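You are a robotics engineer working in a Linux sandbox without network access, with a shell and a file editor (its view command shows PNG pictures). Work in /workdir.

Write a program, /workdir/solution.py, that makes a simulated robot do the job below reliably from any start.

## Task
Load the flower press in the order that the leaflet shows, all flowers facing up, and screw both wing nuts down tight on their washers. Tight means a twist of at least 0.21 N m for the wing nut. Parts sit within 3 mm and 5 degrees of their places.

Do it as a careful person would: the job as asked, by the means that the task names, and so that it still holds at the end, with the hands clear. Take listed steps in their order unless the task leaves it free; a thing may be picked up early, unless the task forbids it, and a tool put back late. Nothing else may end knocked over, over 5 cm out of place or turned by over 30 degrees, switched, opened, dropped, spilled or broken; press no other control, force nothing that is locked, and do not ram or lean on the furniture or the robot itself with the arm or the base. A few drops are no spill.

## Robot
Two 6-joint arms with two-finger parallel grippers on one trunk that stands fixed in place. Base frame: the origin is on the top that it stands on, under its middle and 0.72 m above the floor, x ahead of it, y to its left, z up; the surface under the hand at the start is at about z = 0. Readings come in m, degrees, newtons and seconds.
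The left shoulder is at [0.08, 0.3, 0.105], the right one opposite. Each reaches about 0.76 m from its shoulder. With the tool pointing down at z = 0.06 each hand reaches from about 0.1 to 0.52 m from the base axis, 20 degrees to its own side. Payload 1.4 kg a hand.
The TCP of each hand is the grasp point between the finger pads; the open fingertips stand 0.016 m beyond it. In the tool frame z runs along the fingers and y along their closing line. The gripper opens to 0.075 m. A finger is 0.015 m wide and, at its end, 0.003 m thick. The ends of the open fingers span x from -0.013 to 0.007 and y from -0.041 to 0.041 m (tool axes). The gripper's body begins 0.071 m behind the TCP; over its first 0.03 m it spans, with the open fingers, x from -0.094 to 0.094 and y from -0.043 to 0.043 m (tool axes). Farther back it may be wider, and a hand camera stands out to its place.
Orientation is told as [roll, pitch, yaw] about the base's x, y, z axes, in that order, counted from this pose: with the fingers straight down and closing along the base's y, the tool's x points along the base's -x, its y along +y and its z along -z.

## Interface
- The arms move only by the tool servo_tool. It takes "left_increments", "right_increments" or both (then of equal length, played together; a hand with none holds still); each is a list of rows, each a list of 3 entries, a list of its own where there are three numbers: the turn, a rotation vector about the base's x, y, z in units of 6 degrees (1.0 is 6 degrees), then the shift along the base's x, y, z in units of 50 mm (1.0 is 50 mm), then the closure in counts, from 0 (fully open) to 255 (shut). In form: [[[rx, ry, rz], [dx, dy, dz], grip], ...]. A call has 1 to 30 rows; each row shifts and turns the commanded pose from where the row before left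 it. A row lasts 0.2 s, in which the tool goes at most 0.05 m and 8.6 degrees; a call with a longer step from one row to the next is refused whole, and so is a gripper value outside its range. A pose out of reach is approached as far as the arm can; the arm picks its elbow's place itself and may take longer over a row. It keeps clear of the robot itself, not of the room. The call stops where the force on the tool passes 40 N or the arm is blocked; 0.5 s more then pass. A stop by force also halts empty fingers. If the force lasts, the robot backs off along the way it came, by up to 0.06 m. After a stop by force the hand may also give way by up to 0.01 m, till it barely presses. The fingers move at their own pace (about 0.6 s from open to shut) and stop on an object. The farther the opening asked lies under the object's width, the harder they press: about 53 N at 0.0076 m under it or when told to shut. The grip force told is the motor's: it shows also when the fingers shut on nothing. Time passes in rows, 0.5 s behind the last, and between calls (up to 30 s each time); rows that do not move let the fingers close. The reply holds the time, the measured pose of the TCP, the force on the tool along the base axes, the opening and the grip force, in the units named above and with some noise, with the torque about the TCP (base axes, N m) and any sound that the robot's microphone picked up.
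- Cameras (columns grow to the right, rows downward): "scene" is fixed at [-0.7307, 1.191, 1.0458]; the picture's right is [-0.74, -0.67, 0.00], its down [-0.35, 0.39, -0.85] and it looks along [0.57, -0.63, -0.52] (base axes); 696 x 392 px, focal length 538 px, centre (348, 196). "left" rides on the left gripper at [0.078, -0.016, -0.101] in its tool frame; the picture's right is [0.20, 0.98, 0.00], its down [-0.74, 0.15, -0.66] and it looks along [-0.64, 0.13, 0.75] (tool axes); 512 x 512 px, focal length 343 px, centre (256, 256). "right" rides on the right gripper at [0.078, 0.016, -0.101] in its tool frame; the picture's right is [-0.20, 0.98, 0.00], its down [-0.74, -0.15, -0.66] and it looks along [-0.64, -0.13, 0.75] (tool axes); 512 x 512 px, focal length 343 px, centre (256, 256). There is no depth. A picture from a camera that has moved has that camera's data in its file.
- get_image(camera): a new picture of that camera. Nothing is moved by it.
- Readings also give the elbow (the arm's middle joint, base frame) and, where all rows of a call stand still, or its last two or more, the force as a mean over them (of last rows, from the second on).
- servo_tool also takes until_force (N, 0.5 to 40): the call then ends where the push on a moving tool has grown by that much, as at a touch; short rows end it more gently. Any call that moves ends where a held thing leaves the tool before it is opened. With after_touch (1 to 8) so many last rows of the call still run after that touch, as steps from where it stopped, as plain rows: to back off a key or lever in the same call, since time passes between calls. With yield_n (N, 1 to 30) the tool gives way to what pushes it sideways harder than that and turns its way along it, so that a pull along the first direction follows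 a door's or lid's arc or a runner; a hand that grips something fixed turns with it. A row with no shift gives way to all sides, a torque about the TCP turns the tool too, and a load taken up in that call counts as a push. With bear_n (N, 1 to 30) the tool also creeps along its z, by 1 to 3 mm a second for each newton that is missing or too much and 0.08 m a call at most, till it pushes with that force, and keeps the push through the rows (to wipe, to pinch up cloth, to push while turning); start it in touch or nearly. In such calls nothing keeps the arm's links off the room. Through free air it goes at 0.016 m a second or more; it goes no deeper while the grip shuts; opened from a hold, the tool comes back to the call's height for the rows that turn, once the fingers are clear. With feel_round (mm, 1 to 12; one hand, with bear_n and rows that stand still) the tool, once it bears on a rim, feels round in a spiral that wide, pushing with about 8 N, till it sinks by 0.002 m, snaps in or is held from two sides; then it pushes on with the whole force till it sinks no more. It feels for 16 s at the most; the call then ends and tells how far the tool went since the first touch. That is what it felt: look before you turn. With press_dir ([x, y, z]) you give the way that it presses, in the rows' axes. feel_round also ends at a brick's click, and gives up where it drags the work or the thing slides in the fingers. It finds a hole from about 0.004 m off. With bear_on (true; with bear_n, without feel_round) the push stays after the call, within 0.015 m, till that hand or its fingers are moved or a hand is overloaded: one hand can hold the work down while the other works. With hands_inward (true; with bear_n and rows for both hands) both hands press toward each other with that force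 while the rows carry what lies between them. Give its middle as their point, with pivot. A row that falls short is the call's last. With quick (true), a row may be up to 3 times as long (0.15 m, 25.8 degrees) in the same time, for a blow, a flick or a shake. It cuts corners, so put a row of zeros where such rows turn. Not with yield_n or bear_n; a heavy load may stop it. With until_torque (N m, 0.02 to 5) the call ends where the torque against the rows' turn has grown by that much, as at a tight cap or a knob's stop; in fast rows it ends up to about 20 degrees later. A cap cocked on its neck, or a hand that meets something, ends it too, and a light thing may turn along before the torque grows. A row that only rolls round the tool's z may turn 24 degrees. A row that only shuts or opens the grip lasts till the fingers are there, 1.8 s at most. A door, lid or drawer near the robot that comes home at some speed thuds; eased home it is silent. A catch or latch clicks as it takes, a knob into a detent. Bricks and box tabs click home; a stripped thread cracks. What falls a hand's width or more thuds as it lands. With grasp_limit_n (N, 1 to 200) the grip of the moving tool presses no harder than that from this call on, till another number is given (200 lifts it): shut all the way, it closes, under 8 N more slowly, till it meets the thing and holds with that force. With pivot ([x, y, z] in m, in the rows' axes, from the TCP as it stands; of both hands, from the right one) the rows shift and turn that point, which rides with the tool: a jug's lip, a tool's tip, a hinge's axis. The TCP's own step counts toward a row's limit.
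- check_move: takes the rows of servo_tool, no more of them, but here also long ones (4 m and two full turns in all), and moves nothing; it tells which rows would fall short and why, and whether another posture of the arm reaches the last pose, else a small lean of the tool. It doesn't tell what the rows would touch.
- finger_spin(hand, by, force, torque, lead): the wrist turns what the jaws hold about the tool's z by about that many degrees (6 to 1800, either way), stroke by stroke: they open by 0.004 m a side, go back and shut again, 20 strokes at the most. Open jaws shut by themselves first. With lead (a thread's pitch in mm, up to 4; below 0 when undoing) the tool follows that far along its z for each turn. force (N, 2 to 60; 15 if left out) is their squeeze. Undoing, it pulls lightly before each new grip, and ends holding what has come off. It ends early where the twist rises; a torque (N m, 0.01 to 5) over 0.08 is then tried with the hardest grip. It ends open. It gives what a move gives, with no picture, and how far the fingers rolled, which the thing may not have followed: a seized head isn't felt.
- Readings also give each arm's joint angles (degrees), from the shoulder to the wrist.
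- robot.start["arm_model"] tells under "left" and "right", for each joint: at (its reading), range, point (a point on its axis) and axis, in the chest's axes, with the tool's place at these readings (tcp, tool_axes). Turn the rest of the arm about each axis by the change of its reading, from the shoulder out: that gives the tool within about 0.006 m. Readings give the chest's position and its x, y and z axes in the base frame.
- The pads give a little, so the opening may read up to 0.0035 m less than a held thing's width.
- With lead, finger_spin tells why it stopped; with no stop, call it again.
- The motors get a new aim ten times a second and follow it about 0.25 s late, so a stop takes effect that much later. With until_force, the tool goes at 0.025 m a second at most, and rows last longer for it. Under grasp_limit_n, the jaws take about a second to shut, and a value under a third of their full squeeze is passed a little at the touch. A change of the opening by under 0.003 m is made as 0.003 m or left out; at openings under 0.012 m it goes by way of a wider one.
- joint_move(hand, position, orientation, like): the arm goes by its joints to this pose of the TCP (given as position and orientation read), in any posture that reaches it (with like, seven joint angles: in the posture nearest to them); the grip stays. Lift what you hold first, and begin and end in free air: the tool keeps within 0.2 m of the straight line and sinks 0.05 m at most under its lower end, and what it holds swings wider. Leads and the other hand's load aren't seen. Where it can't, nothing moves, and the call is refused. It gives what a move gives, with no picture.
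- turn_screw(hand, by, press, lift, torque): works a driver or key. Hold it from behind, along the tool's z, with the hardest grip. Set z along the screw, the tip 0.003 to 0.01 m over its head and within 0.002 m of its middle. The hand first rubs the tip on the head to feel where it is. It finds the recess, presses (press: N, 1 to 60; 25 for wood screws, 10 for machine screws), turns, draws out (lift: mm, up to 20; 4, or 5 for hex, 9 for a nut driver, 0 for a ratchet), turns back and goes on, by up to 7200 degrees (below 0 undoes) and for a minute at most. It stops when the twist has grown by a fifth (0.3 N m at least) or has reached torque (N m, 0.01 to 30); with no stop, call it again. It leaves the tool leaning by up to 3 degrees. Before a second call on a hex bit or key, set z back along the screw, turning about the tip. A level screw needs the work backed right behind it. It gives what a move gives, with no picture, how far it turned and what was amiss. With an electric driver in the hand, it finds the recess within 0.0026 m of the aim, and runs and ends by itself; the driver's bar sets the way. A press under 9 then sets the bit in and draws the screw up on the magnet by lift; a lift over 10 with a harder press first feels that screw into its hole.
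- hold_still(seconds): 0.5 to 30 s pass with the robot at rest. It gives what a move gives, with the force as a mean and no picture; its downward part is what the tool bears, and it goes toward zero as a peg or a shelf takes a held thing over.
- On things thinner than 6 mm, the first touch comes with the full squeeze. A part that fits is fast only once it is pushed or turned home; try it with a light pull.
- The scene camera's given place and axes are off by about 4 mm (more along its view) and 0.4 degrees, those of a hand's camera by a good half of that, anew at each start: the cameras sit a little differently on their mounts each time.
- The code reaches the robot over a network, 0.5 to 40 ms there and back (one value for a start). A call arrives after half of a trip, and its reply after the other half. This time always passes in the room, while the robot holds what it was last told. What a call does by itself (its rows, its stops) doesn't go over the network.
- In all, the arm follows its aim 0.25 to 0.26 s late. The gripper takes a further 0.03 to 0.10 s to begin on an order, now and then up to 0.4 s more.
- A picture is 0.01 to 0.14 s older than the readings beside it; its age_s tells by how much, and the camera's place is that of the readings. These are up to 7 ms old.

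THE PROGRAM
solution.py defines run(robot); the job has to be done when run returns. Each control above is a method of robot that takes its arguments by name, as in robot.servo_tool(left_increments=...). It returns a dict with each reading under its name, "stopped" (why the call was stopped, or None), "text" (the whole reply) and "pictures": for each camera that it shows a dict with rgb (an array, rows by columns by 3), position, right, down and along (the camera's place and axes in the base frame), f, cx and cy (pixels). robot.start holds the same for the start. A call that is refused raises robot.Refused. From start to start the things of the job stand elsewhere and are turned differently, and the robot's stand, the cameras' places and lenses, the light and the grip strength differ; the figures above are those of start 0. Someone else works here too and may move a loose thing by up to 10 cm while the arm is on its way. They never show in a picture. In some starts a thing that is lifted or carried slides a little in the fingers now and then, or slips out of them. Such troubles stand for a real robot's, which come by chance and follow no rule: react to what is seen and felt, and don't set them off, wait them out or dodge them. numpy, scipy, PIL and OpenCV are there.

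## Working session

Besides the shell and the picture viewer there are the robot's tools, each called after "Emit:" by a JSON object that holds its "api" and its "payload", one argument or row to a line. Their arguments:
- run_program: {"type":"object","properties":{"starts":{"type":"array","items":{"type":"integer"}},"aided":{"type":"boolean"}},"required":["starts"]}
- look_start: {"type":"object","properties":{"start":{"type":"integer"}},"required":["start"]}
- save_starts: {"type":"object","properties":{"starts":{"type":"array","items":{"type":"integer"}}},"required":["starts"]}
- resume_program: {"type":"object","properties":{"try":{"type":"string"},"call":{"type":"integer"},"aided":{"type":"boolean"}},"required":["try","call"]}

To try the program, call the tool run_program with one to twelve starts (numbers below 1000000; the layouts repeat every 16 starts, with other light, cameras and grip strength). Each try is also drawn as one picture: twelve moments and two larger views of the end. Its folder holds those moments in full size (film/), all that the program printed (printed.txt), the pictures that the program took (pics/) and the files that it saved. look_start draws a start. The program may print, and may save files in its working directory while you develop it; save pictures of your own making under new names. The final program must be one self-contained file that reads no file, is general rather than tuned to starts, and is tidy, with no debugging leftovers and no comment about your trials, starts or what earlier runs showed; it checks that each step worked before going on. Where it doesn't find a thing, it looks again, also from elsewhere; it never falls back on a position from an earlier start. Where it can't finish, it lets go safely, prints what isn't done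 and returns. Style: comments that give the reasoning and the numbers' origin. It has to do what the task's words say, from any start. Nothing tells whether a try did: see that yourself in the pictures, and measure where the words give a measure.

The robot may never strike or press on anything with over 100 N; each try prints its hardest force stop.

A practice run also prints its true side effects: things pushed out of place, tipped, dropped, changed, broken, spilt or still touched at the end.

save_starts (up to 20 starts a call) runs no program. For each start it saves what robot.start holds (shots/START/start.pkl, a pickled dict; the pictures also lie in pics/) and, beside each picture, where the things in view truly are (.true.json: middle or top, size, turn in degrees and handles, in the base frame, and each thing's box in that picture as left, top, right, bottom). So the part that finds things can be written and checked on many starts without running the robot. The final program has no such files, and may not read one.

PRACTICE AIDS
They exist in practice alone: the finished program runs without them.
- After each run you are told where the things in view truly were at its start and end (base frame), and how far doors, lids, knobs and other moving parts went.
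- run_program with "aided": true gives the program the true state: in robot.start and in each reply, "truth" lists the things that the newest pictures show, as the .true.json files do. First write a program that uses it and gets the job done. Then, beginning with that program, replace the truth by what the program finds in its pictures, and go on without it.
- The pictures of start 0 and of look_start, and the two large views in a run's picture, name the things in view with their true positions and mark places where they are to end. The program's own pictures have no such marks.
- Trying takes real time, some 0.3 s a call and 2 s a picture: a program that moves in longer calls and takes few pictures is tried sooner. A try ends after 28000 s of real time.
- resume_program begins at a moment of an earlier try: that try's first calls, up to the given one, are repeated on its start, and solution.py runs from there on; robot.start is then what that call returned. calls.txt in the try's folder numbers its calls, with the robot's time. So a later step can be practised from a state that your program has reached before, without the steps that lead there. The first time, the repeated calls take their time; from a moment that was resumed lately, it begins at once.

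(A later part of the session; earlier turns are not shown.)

View /tmp/s.png

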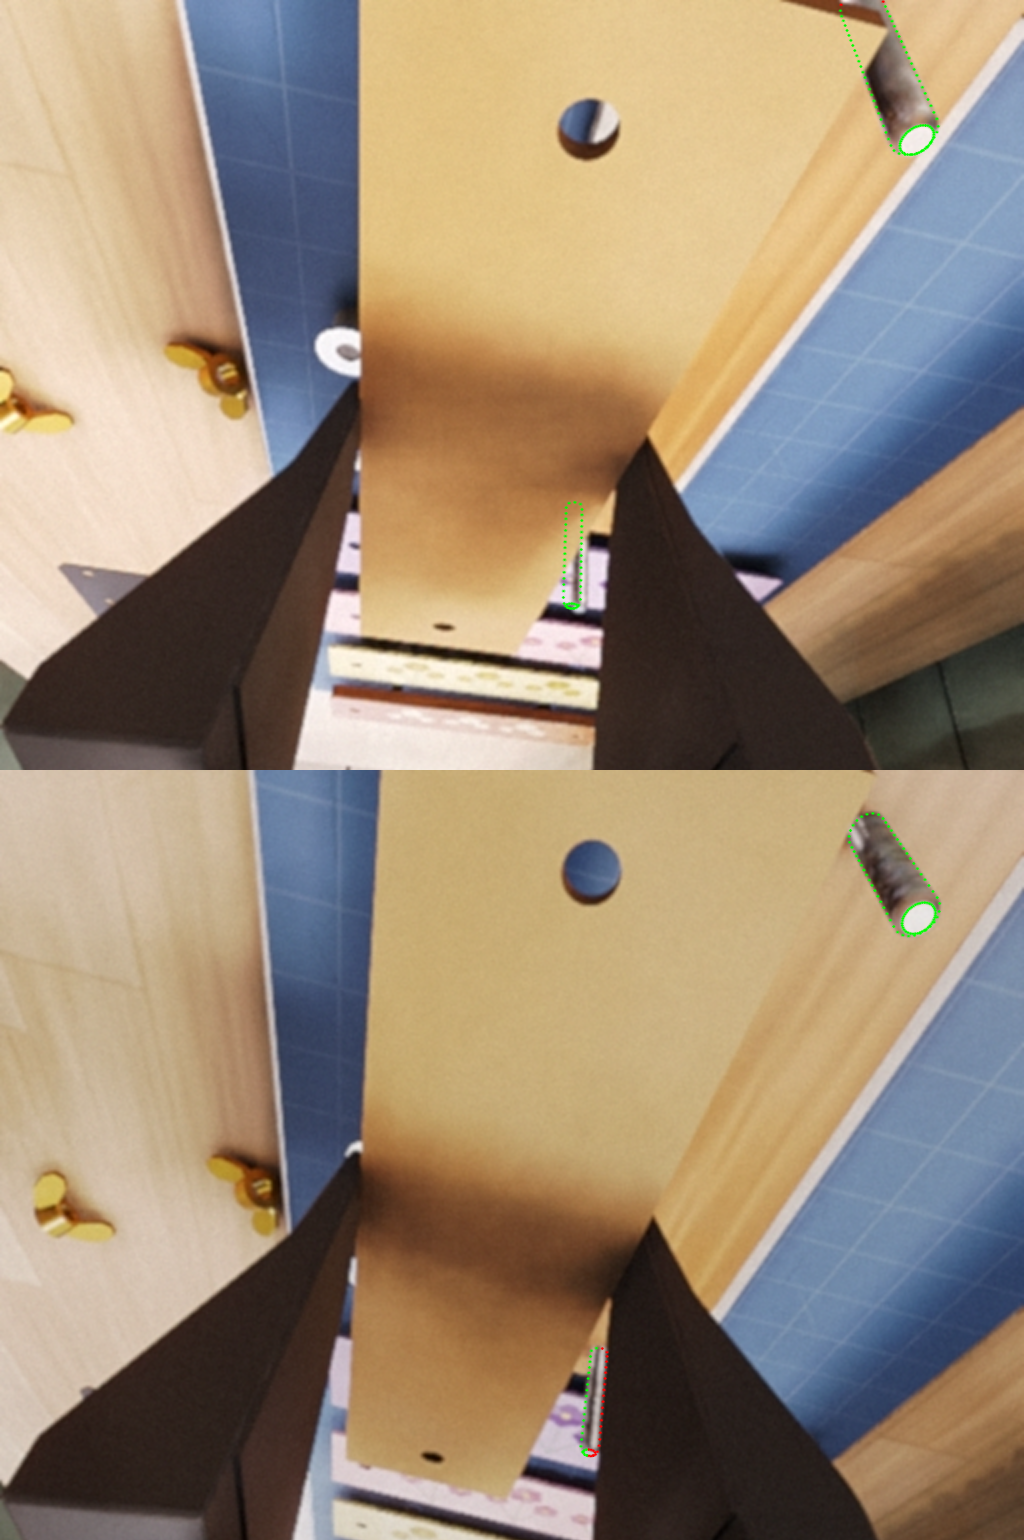

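```bash
cd /workdir/dev; cat p5s_find.py
```

```text
# ---------------------------------------------------------------------------
# Finding the parts anywhere in a picture
# ---------------------------------------------------------------------------

class TopView:
    """What a picture shows of a level plane, seen from straight above. Rows go along x."""

    def __init__(self, view, height, cell, reach=0.36):
        self.cell = cell
        middle = view.on_plane([256, 170], height)[:2]
        middle = view.eye[:2] + (middle - view.eye[:2]) / max(1, np.linalg.norm(middle - view.eye[:2]) / 0.15)
        steps = np.arange(-reach, reach, cell)
        self.spots = np.stack(np.broadcast_arrays(middle[0] + steps[:, None], middle[1] + steps, height), -1)
        pixels = view.project(self.spots)
        self.seen = view.shows(pixels) & (np.linalg.norm(self.spots - view.eye, axis=-1) < 0.42)
        rows, cols = (np.flatnonzero(self.seen.any(axis)) for axis in (1, 0))
        box = np.s_[rows.min(initial=len(steps) - 2):rows.max(initial=1) + 1,
                    cols.min(initial=len(steps) - 2):cols.max(initial=1) + 1]
        self.spots, self.seen = self.spots[box], self.seen[box]
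        self.level = np.log(np.nan_to_num(sample(view.smooth, pixels[box])) + 20)
        self.slopes = np.stack([cv2.Sobel(self.level, -1, *order) / 8 for order in ((0, 1), (1, 0))], -1)

    def edges(self, normal):
        """From 0 to 1: how clearly there is an edge across this direction."""
        across = np.linalg.norm(self.slopes @ normal, axis=-1)
        along = np.linalg.norm(self.slopes @ [-normal[1], normal[0]], axis=-1)
        excess = np.maximum(across - 2 * along, 0)
        return (excess / (excess + 0.06) * grown(self.seen, -1)).astype(np.float32)

    def mean(self, values, points):
        """For each cell, the mean of values at these offsets from it; less where few of them are seen."""
        cells = np.round(np.asarray(points)[:, :2] / self.cell).astype(int)
        size = np.abs(cells).max()
        kernel = np.zeros((2 * size + 1,) * 2, np.float32)
        np.add.at(kernel, tuple((cells + size).T), 1)
        total, count = (cv2.filter2D(layer.astype(np.float32), -1, kernel, borderType=cv2.BORDER_CONSTANT)
                        for layer in (values, self.seen))
        return np.maximum(total, 0) / (count + 0.2 * len(cells))

    def peaks(self, score, least, apart):
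        """The cells of the best scores, best first."""
        top = cv2.dilate(score, np.ones((2 * int(apart / self.cell) + 1,) * 2, np.uint8))
        return sorted(zip(*np.nonzero((score >= top) & (score > least))), key=lambda cell: -score[cell])


# The print on the blotters and the lid, in cells of 2 mm: three bunches, each of a large blossom and two small ones.
PRINTED = np.stack(np.broadcast_arrays(np.arange(-68, 69, 2)[:, None], np.arange(-22, 23, 2), 0), -1) * MM
BLOSSOMS = np.any([np.linalg.norm(PRINTED / MM - [bunch + x, y, 0], axis=-1) < radius for bunch in (-44.5, 0, 44.5)
                   for x, y, radius in ((0, 11.5, 8.3), (-12.7, 0, 6), (12.7, 0, 6))], 0)


def face_of(view, pose, points=PRINTED):
    """The logarithms of the colours at these points of a strip's face, and which of them show."""
    pixels = view.project(carry(pose, points))
    return np.moveaxis(np.log(np.nan_to_num(sample(view.smooth, pixels)) + 5), 2, 0), view.shows(pixels)


def detail(layers, shown, cells):
    """What is left of each layer at the points shown once its mean over some cells is taken off.
    In such fine detail, the light's colour and the hand's soft shadows drop out."""
    weight, *totals = (cv2.GaussianBlur(np.float32(layer * shown), (0, 0), cells, borderType=cv2.BORDER_CONSTANT)
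                       for layer in (1, *layers))
    return (layers - np.array(totals) / (weight + 1e-6))[:, shown]


def same_face(one, other, pose):
    """Whether two pictures show the same face at pose, judged between the bolts. Its grain or print then
    correlates by 0.9 or more, even under glare; with a new layer on it, by less than 0.3."""
    faces = [face_of(view, pose, PRINTED[13:-13]) for view in (one, other)]
    first, second = (unit(detail(levels, faces[0][1] & faces[1][1], 2).ravel()) for levels, _ in faces)
    return first @ second > 0.55


def print_on(view, pose):
    """Which strip lies at pose, or None if none clearly does, and its pose with the blossoms toward +y."""
    levels, shown = face_of(view, pose)
    if shown.mean() < 0.25:
        return None, pose
    seen = detail(levels, shown, 3)
    likeness = unit(detail(np.array([BLOSSOMS, BLOSSOMS[::-1, ::-1]]), shown, 3)) @ -seen.T / np.linalg.norm(seen)
    way = np.linalg.norm(likeness, axis=1).argmax()
    if np.linalg.norm(likeness[way]) > 0.28:   # this correlation stays under 0.2 on a pad, and is 0.4 to 0.8 on a print
        name = max(BLOTTERS, key=lambda name: BLOTTERS[name] @ likeness[way])
        return "lid" if likeness[way].sum() < 0 else name, pose @ turn(EZ, 180 * way)
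    # A pad is smooth: it has up to 0.047 of this, a print that is out of place 0.1.
    return "pad" if np.percentile(np.linalg.norm(detail(levels, shown, 1.5), axis=0), 90) < 0.063 else None, pose


def levels_on(view, pose, points):
    """The logarithms of the colours at those points of a part that are in view."""
    pixels = view.project(carry(pose, points))
    return np.log(sample(view.smooth, pixels[view.shows(pixels)]) + 20)


def holes_show(view, pose):
    """Whether a strip's holes are in view where they belong. Its long edges alone would fit anywhere along it."""
    holes = [[levels_on(view, pose, ring(radius * MM, 0, x, count)) for radius, count in ((1.5, 6), (7, 12))]
             for x in (-HOLE_SPAN, HOLE_SPAN)]
    return min(((np.median(around, 0) - np.median(inside, 0)).max() for inside, around in holes
                if len(inside) + len(around) > 15), default=0) > 0.25


def even_margin(view, pose):
    """Whether a strip has one tint all along its edges, as it does unless something covers it."""
    margin = levels_on(view, pose, [[x, y, 0] for x in np.arange(-0.095, 0.096, 0.01) for y in (-0.024, 0.024)])
    tints = margin - margin.mean(1, keepdims=True)
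    return len(margin) > 14 and np.percentile(np.linalg.norm(tints - np.median(tints, 0), axis=1), 80) < 0.22


def is_strip(name, view, fit):
    """Whether a fit is of the strip of this name. A hard shadow may mar a pad's face; then its outline must be good."""
    seen = print_on(view, fit.pose)[0]
    return holes_show(view, fit.pose) and (seen == name or seen is None and name == "pad" and fit.support > 0.55)


def find_strips(view, relief, height):
    """The strips in a picture: rectangles of their size with at least one end in view."""
    top = TopView(view, height, 2 * MM)
    sides = [[[x, y, 0] for x in np.arange(-0.095, 0.096, 0.005)] for y in (-0.0275, 0.0275)]
    ends = [[x, y, 0] for x in (-0.1, 0.1) for y in np.arange(-0.024, 0.025, 0.003)]
    widen = np.ones((3, 3), np.uint8)   # the strip may lie 10 mm above or below the plane
    score, yaws = np.zeros(top.seen.shape, np.float32), np.zeros(top.seen.shape)
    for yaw in range(-90, 90, 3):
        way = turn(EZ, yaw)
        along, across = (cv2.dilate(top.edges(way[:2, axis]), widen) for axis in (0, 1))
        joint = np.cbrt(np.prod([top.mean(edges, carry(way, points))
                                 for points, edges in ((sides[0], across), (sides[1], across), (ends, along))], 0))
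        yaws[joint > score], score = yaw, np.maximum(score, joint)
    found = []
    for cell in top.peaks(score, 0.4, 0.02)[:8]:
        guess = shift(top.spots[cell]) @ turn(EZ, yaws[cell])
        if any(strip.is_at(guess) for strip in found):
            continue
        rough = Fit(SHEET, guess, [view], (3, 3, 3, 4 * MM, 4 * MM, 8 * MM), (10, 8, 6, 4, 2.5, 1.5))
        name, pose = print_on(view, rough.pose)
        if name:
            strip = Strip(name)
            # From afar its height shows poorly: most likely it lies level on what is under it.
            fit = Fit(strip.shape, pose, [view], strip.spread, strip.reaches)
            level = strip.resting(shift(pose[:3, 3]) @ turn(EZ, heading(pose[:3, 0])), relief)
            level[:3, 3] = view.on_plane(view.project(pose[:3, 3]), level[2, 3])
            level = Fit(strip.shape, level, [view], (0.2, 0.2, 3, 4 * MM, 4 * MM, 0.2 * MM), strip.reaches)
            fit = level if level.support > fit.support - 0.08 else fit
            afloat = fit.pose[2, 3] - strip.resting(fit.pose, relief)[2, 3] > 0.012
            if fit.support > 0.45 and not afloat and holes_show(view, fit.pose) and even_margin(view, fit.pose):
                found.append(strip.seen(fit, view))
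    return found


def find_washers(view, relief, height):
    """The washers in a picture: round edges of their size, with a grey face and a hole in the middle."""
    top = TopView(view, height, MM, 0.3)
    edges = {angle: cv2.dilate(top.edges(turn(EZ, angle)[:2, 0]), np.ones((2, 2), np.uint8))
             for angle in range(0, 180, 15)}
    # Lying lower or higher than the plane, it looks smaller or larger in it.
    score = np.max([np.mean([top.mean(edge, carry(turn(EZ, angle), [[radius, 0, 0], [-radius, 0, 0]]))
                             for angle, edge in edges.items()], 0) for radius in (8 * MM, 9 * MM, 10.5 * MM)], 0)
    found = []
    for cell in top.peaks(score, 0.3, 0.01)[:8]:
        washer, pixel = Washer(), view.project(top.spots[cell])
        guess = shift(relief.met(view, pixel, washer.thickness))
        fit = Fit(washer.shape, guess, [view], washer.spread, washer.reaches)
        pixels = view.project(carry(fit.pose, ring(6.2 * MM, 0)))
        face = np.median(np.log(sample(view.smooth, pixels) + 20), 0)
        if fit.support > 0.5 and view.shows(pixels).all() and np.ptp(face) < 0.3:
            found.append(washer.seen(fit, view))
    return found


class Brass(TopView):
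    """Where a picture shows brass, from 0 to 1. The nuts are the only small things that are yellower than
    what surrounds them. The lid's white blossoms are first painted over, or its wood would count as yellow."""

    def __init__(self, view, height):
        super().__init__(view, height, MM, 0.3)
        _, green, blue = np.moveaxis(self.level, 2, 0)
        disc = cv2.getStructuringElement(cv2.MORPH_ELLIPSE, (23, 23))
        yellow = np.float32(green - 1.25 * blue)
        ground = cv2.morphologyEx(np.where(self.seen, yellow, -9), cv2.MORPH_CLOSE, disc)
        ground = cv2.morphologyEx(np.where(self.seen, ground, 9), cv2.MORPH_OPEN, disc)
        self.amount = np.clip((yellow - ground - 0.15) / 0.2, 0, 1) * self.seen * (green - blue > 0.15)
        self.view, self.height = view, height

    def around(self, spot):
        """The 71 by 71 cells about a spot."""
        row, col = (spot[:2] - self.spots[0, 0, :2]) / self.cell
        return cv2.getRectSubPix(self.amount, (71, 71), (col, row))

    def silhouette(self, pose, spot, size):
        """The cells about a spot that a nut at this pose would cover."""
        out = np.zeros((size, size), np.float32)
        for loop in NUT.hulls(self.view, pose):
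            cells = (self.view.on_plane(self.view.project(loop), self.height) - spot)[:, 1::-1] / self.cell
            cv2.fillConvexPoly(out, np.round(cells + size // 2).astype(np.int32), 1)
        return out

    def share(self, pose):
        """How much of a nut's silhouette is brass."""
        spot = self.view.on_plane(self.view.project(carry(pose, HUB_HEIGHT * EZ)), self.height)
        return np.average(self.around(spot), weights=self.silhouette(pose, spot, 71) + 1e-9)


def find_nuts(view, relief, height, views=None, around=None):
    """The wing nuts in a picture, or those around one spot, each fitted to all of views."""
    brass = Brass(view, height)
    score = cv2.GaussianBlur(brass.amount, (0, 0), 7)
    if around is not None:
        score *= np.linalg.norm(brass.spots - around, axis=-1) < 0.025
    found = []
    for cell in brass.peaks(score, 0.18, 0.012)[:6]:
        nut, spot = Nut(), brass.spots[cell]
        middle, near, matches = relief.met(view, view.project(spot), 7 * MM), brass.around(spot), []
        for tilt in (0,) + Nut.TILTS:
            for yaw in range(0, 360 if tilt else 180, 15):
                pose = nut.resting(shift(middle) @ turn(EZ, yaw) @ turn(EX, tilt) @ shift(0, 0, -HUB_HEIGHT), relief)
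                shadow = brass.silhouette(pose, spot, 49)
                overlap = 2 * cv2.matchTemplate(near, shadow, cv2.TM_CCORR) / (shadow.sum() + near.sum())
                step = np.array(np.unravel_index(overlap.argmax(), overlap.shape)) - len(overlap) // 2
                scale = (view.eye[2] - middle[2]) / (view.eye[2] - height)
                matches.append((overlap.max(), shift(step * MM * scale, 0) @ pose))
        matches.sort(key=lambda match: -match[0])
        if matches[0][0] > (0.5 if around is None else 0.3):
            fit = best_fit(NUT, [pose for _, pose in matches[:8 if around is None else 20]], views or [view],
                           nut.ROUGH, nut.reaches)
            # Where edges are many, a wrong fit can have up to 0.47 of support, but at most half of it is brass.
            share, distance = brass.share(fit.pose), np.linalg.norm(fit.pose[:3, 3] - view.eye)
            if fit.support > (0.36 if around is None else 0.3) and share > 0.4 and distance < 0.38:
                nut.sure = fit.support * share > 0.27
                found.append(nut.seen(fit, view))
    return found
```

```bash
cd /workdir/dev; cat p5_parts.py
```

```text
# ---------------------------------------------------------------------------
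# The parts, and the ways to take them
# ---------------------------------------------------------------------------

HARDEST = 200                    # as a grip limit, this lifts the limit
OPEN_HAND = hand_points(MAX_OPENING)
FINGER_ROOM = 0.012              # the open fingers stand this much wider than the part


class Grip:
    """A point of a part between the pads, which close along a line of it (both in the part's frame).
    depths: how far the fingertips should reach past the point, and how far they must.
    span: the width there, if it is a place where the part may turn as the fingers close."""

    def __init__(self, part, point, closing, pitch, depths, span=None, roll=0):
        self.part, self.point, self.closing, self.depths = part, point, closing, depths
        self.pitch, self.roll, self.exact = pitch, roll, span is None
        if self.exact:   # the pads give by up to 3.5 mm, and a part that is gripped a little askew reads wider
            self.widths = (part.width - 3.5 * MM, part.width + 2.5 * MM)
            self.opening, self.squeeze = part.width + FINGER_ROOM, part.squeeze
        else:            # closing hard at once, the fingers would knock it round against the table
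            self.widths = (5 * MM, span + 5 * MM)
            self.opening, self.squeeze = span + 9 * MM, 12
        self.hand = hand_points(np.mean(self.widths), self.opening)
        self.tips = self.hand[self.hand[:, 2] > TIP - 2 * MM]

    def tool(self, relief, pose=None, short=0.0):
        """The tool's pose, as deep as the things around allow; None if that is too shallow by more than short."""
        pose = self.part.pose if pose is None else pose
        point, closing, needed = carry(pose, self.point), pose[:3, :3] @ self.closing, self.depths[1]
        if not isinstance(self.part, Strip):   # closing up a slope, a fingertip would pass over the lower side
            closing, needed = unit(closing * [1, 1, 0]), needed + abs(closing[2]) * self.widths[0] / 2
        down = unit(closing[2] * closing - EZ)
        tool = (frame(np.c_[np.cross(closing, down), closing, down], point) @ turn(EX, self.roll)
                @ turn(EY, -self.pitch) @ shift(-TIP_MIDDLE, 0, self.depths[0] - TIP))
        tool = shift(0, 0, max(0, -relief.clearance(tool, self.hand))) @ tool
        return tool if TIP - carry(inverse(tool), point)[2] > needed - short else None


class Part:
    """A loose part. pose is where it was last seen; in_hand is its pose in the tool's frame."""
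    # How far off a pose may be when it is looked at again (degrees, metres), for the fits.
    spread = (2, 3, 3, 4 * MM, 4 * MM, 3 * MM)
    reaches = (10, 6, 4, 2.5, 1.5)
    slip = (3, 4, 3, 3 * MM, 3 * MM, 3 * MM)   # likewise, in the hand
    sure = True                      # whether its sighting leaves no doubt that it is there

    def __init__(self, name, shape, width, squeeze, holes):
        self.name, self.shape = name, shape
        self.width, self.squeeze = width, squeeze   # between the fingers, and their force in N
        self.holes = np.array(holes, float)         # where the bolts enter it
        self.pose = self.in_hand = self.grip = self.support = self.merit = None

    def seen(self, fit, view):
        """Takes a fit as its pose. Its merit is the greater, the more of it showed and the nearer."""
        self.pose, self.support = fit.pose, fit.support
        self.merit = fit.support ** 2 * fit.count / np.linalg.norm(fit.pose[:3, 3] - view.eye)
        return self

    def corners(self, pose=None):
        return carry(self.pose if pose is None else pose, np.vstack(self.shape.pieces))

    def is_at(self, pose):
        """Whether something seen at this pose is this same part."""
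        return np.linalg.norm(pose[:2, 3] - self.pose[:2, 3]) < 0.018

    def underside(self, pose):
        return self.corners(pose)

    def resting(self, pose, relief, gap=0.0):
        """The pose raised or lowered till the part is gap above what lies under it."""
        points = self.underside(pose)
        return shift(0, 0, gap - (points[:, 2] - relief.under(points)).min()) @ pose

    def refit(self, views, spread=None):
        """The best fit within a centimetre or so of where it was last seen."""
        guesses = [shift(x * MM, y * MM, 0) @ self.pose for x in (0, -6, 6) for y in (0, -6, 6)]
        return best_fit(self.shape, guesses, views, spread or self.spread, self.reaches, 0.55)


class Strip(Part):
    """A pad, a blotter or the lid. It is held by its long edges, so nothing touches the flowers."""
    FACE = np.array([[x, y, 0] for x in np.arange(-99, 100, 3) for y in np.arange(-26, 27, 4)
                     if np.hypot(abs(x) - HOLE_SPAN / MM, y) > 8]) * MM   # points all over it, except at the holes

    def __init__(self, name):
        # The sheets get the gentlest grips that keep them from turning in the fingers, far too little to buckle them.
        kinds = {"pad": (SHEET, 0.054, 0.004, 8), "lid": (BOARD, 0.056, 0.010, HARDEST)}
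        shape, width, self.thickness, squeeze = kinds.get(name, (SHEET, 0.054, 0.002, 5))
        super().__init__(name, shape, width, squeeze, [[x, 0, -self.thickness] for x in (-HOLE_SPAN, HOLE_SPAN)])

    def is_at(self, pose):
        seen = inverse(self.pose) @ pose
        return abs(seen[0, 3]) < 0.1 and abs(seen[1, 3]) < 0.025 and abs(seen[1, 0]) < 0.2

    def underside(self, pose):
        return carry(pose, self.FACE - self.thickness * EZ)

    def lies_on(self, pose):
        """Whether some of it is above a strip at that pose."""
        points = carry(inverse(pose) @ self.pose, self.FACE)
        above = points[(np.abs(points[:, :2]) < [HALF_LENGTH, 0.028]).all(1), 2]
        return len(above) > 5 and above.mean() > 0

    def grips(self):
        """Near its middle, so that it hangs level, and with both holes in the camera's view.
        The first ones bring it onto the press the way round that the leaflet draws."""
        depths = (min(self.thickness + 3 * MM, 10 * MM), 0.0)
        return [Grip(self, way * x * EX, way * EY, pitch, depths) for way in (1, -1)
                for pitch in (15, 28, 0) for x in (-0.018, 0.0, -0.036, 0.018)]


class Washer(Part):
    spread = (1, 1, 0, 3 * MM, 3 * MM, 0.2 * MM)   # it lies flat, at a height that is known
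    reaches = (6, 4, 2.5, 1.5)
    slip = (4, 4, 0, 2 * MM, 2 * MM, MM)
    thickness = WASHER_THICKNESS

    def __init__(self):
        super().__init__("washer", WASHER, 0.018, HARDEST, [[0, 0, -WASHER_THICKNESS]])

    def grips(self):
        return [Grip(self, np.zeros(3), self.pose[:3, :3].T @ turn(EZ, yaw)[:3, 1], pitch, (3.2 * MM, 0.0))
                for pitch in (0, 20, 40, -25) for yaw in (-90, 90, -60, 60, -120, 120, -30, 30, 0, -150, 150, 180)]


class Nut(Part):
    """A wing nut. It is handled by the tips of its wings, and by its hub where they can't be reached."""
    TILTS = (117, 97, 133, 149)      # of its bore: lying on the flat, or partly on the mat's edge
    spread = (1.5, 1.5, 6, 3 * MM, 3 * MM, 0.3 * MM)   # one picture can't tell how far off so small a thing is
    ROUGH = (6, 6, 6, 3 * MM, 3 * MM, 2 * MM)          # while it isn't known how it lies
    reaches = (6, 4, 4, 2.5, 1.5)
    slip = (6, 2, 2, 0.5 * MM, 2 * MM, 2 * MM)

    def __init__(self):
        super().__init__("wing nut", NUT, 2 * WING_TIP[0], HARDEST, [[0, 0, 0]])
        self.free_twists = []        # what the wrist felt while the nut still ran freely on its bolt
        self.tight = False

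    @property
    def tilt(self):
        return angle_between(self.pose[:3, 2], EZ)

    @property
    def wings(self):
        return heading(self.pose[:3, 0])

    @property
    def threaded(self):
        """Whether it has been run so far down a bolt that it can't have come off."""
        return len(self.free_twists) > 3 and self.pose[2, 3] < BOLT_TOP - 3.5 * MM

    def wing_grips(self, pitches):
        """The fingertips stay 5 mm above its seat, so that they clear the washer."""
        return [Grip(self, WING_TIP[1] * EZ, way * EX, pitch, (WING_TIP[1] - 5 * MM, 0.5 * MM))
                for pitch in pitches for way in (1, -1)]

    def useful_grips(self, pose):
        """The grips by which it can be screwed on, or else stood up, from this pose.
        For that, the hand leans as far toward the wings as the table allows. On the raised lid it can lean the
        other way by 45 degrees (fingers' backs down) or 60 (camera down). From the tilt that is left, the
        nut falls onto its seat by itself if that is under 47 degrees; 35 leaves a margin."""
        tilt, grips = angle_between(pose[:3, 2], EZ), []
        if tilt < 20:
            return self.wing_grips([0])
        for grip in self.wing_grips((40, 35, 30, 25, 20, -30, -25, -20, -15, -10)):
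            camera_side = np.cross(pose[:3, :3] @ grip.closing, -EZ) @ pose[:3, 2]
            left = tilt - abs(grip.pitch) - (45 if grip.pitch > 0 else 60)
            if camera_side * grip.pitch > 0 and left < 36:
                grips.append((abs(left - 22), grip))
        return [grip for _, grip in sorted(grips, key=lambda entry: entry[0])]

    def grips(self):
        """Any grip that will do to move it, the most upright first. Close to the robot itself,
        there may be room for the hand only if it leans sideways."""
        across = self.pose[:3, :3].T @ unit(np.cross(EZ, self.pose[:3, 0]))
        along = self.pose[:3, :3].T @ unit(self.pose[:3, 0] * [1, 1, 0])
        leans = [(pitch, 0) for pitch in range(-35, 46, 5)]
        leans += [(pitch, roll) for pitch in range(-24, 25, 12) for roll in (-20, -12, 12, 20)]
        for pitch, roll in sorted(leans, key=lambda lean: abs(lean[0]) + 2 * abs(lean[1])):
            yield from self.wing_grips([pitch]) * (roll == 0)
            for skew in (0, 0.2, -0.2, 0.4, -0.4, 0.6, -0.6):
                yield from (Grip(self, 5 * MM * EZ, way * unit(across + skew * along), pitch, (5 * MM, -MM),
                                 (15.5 + 14 * abs(skew)) * MM, roll) for way in (1, -1))
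```

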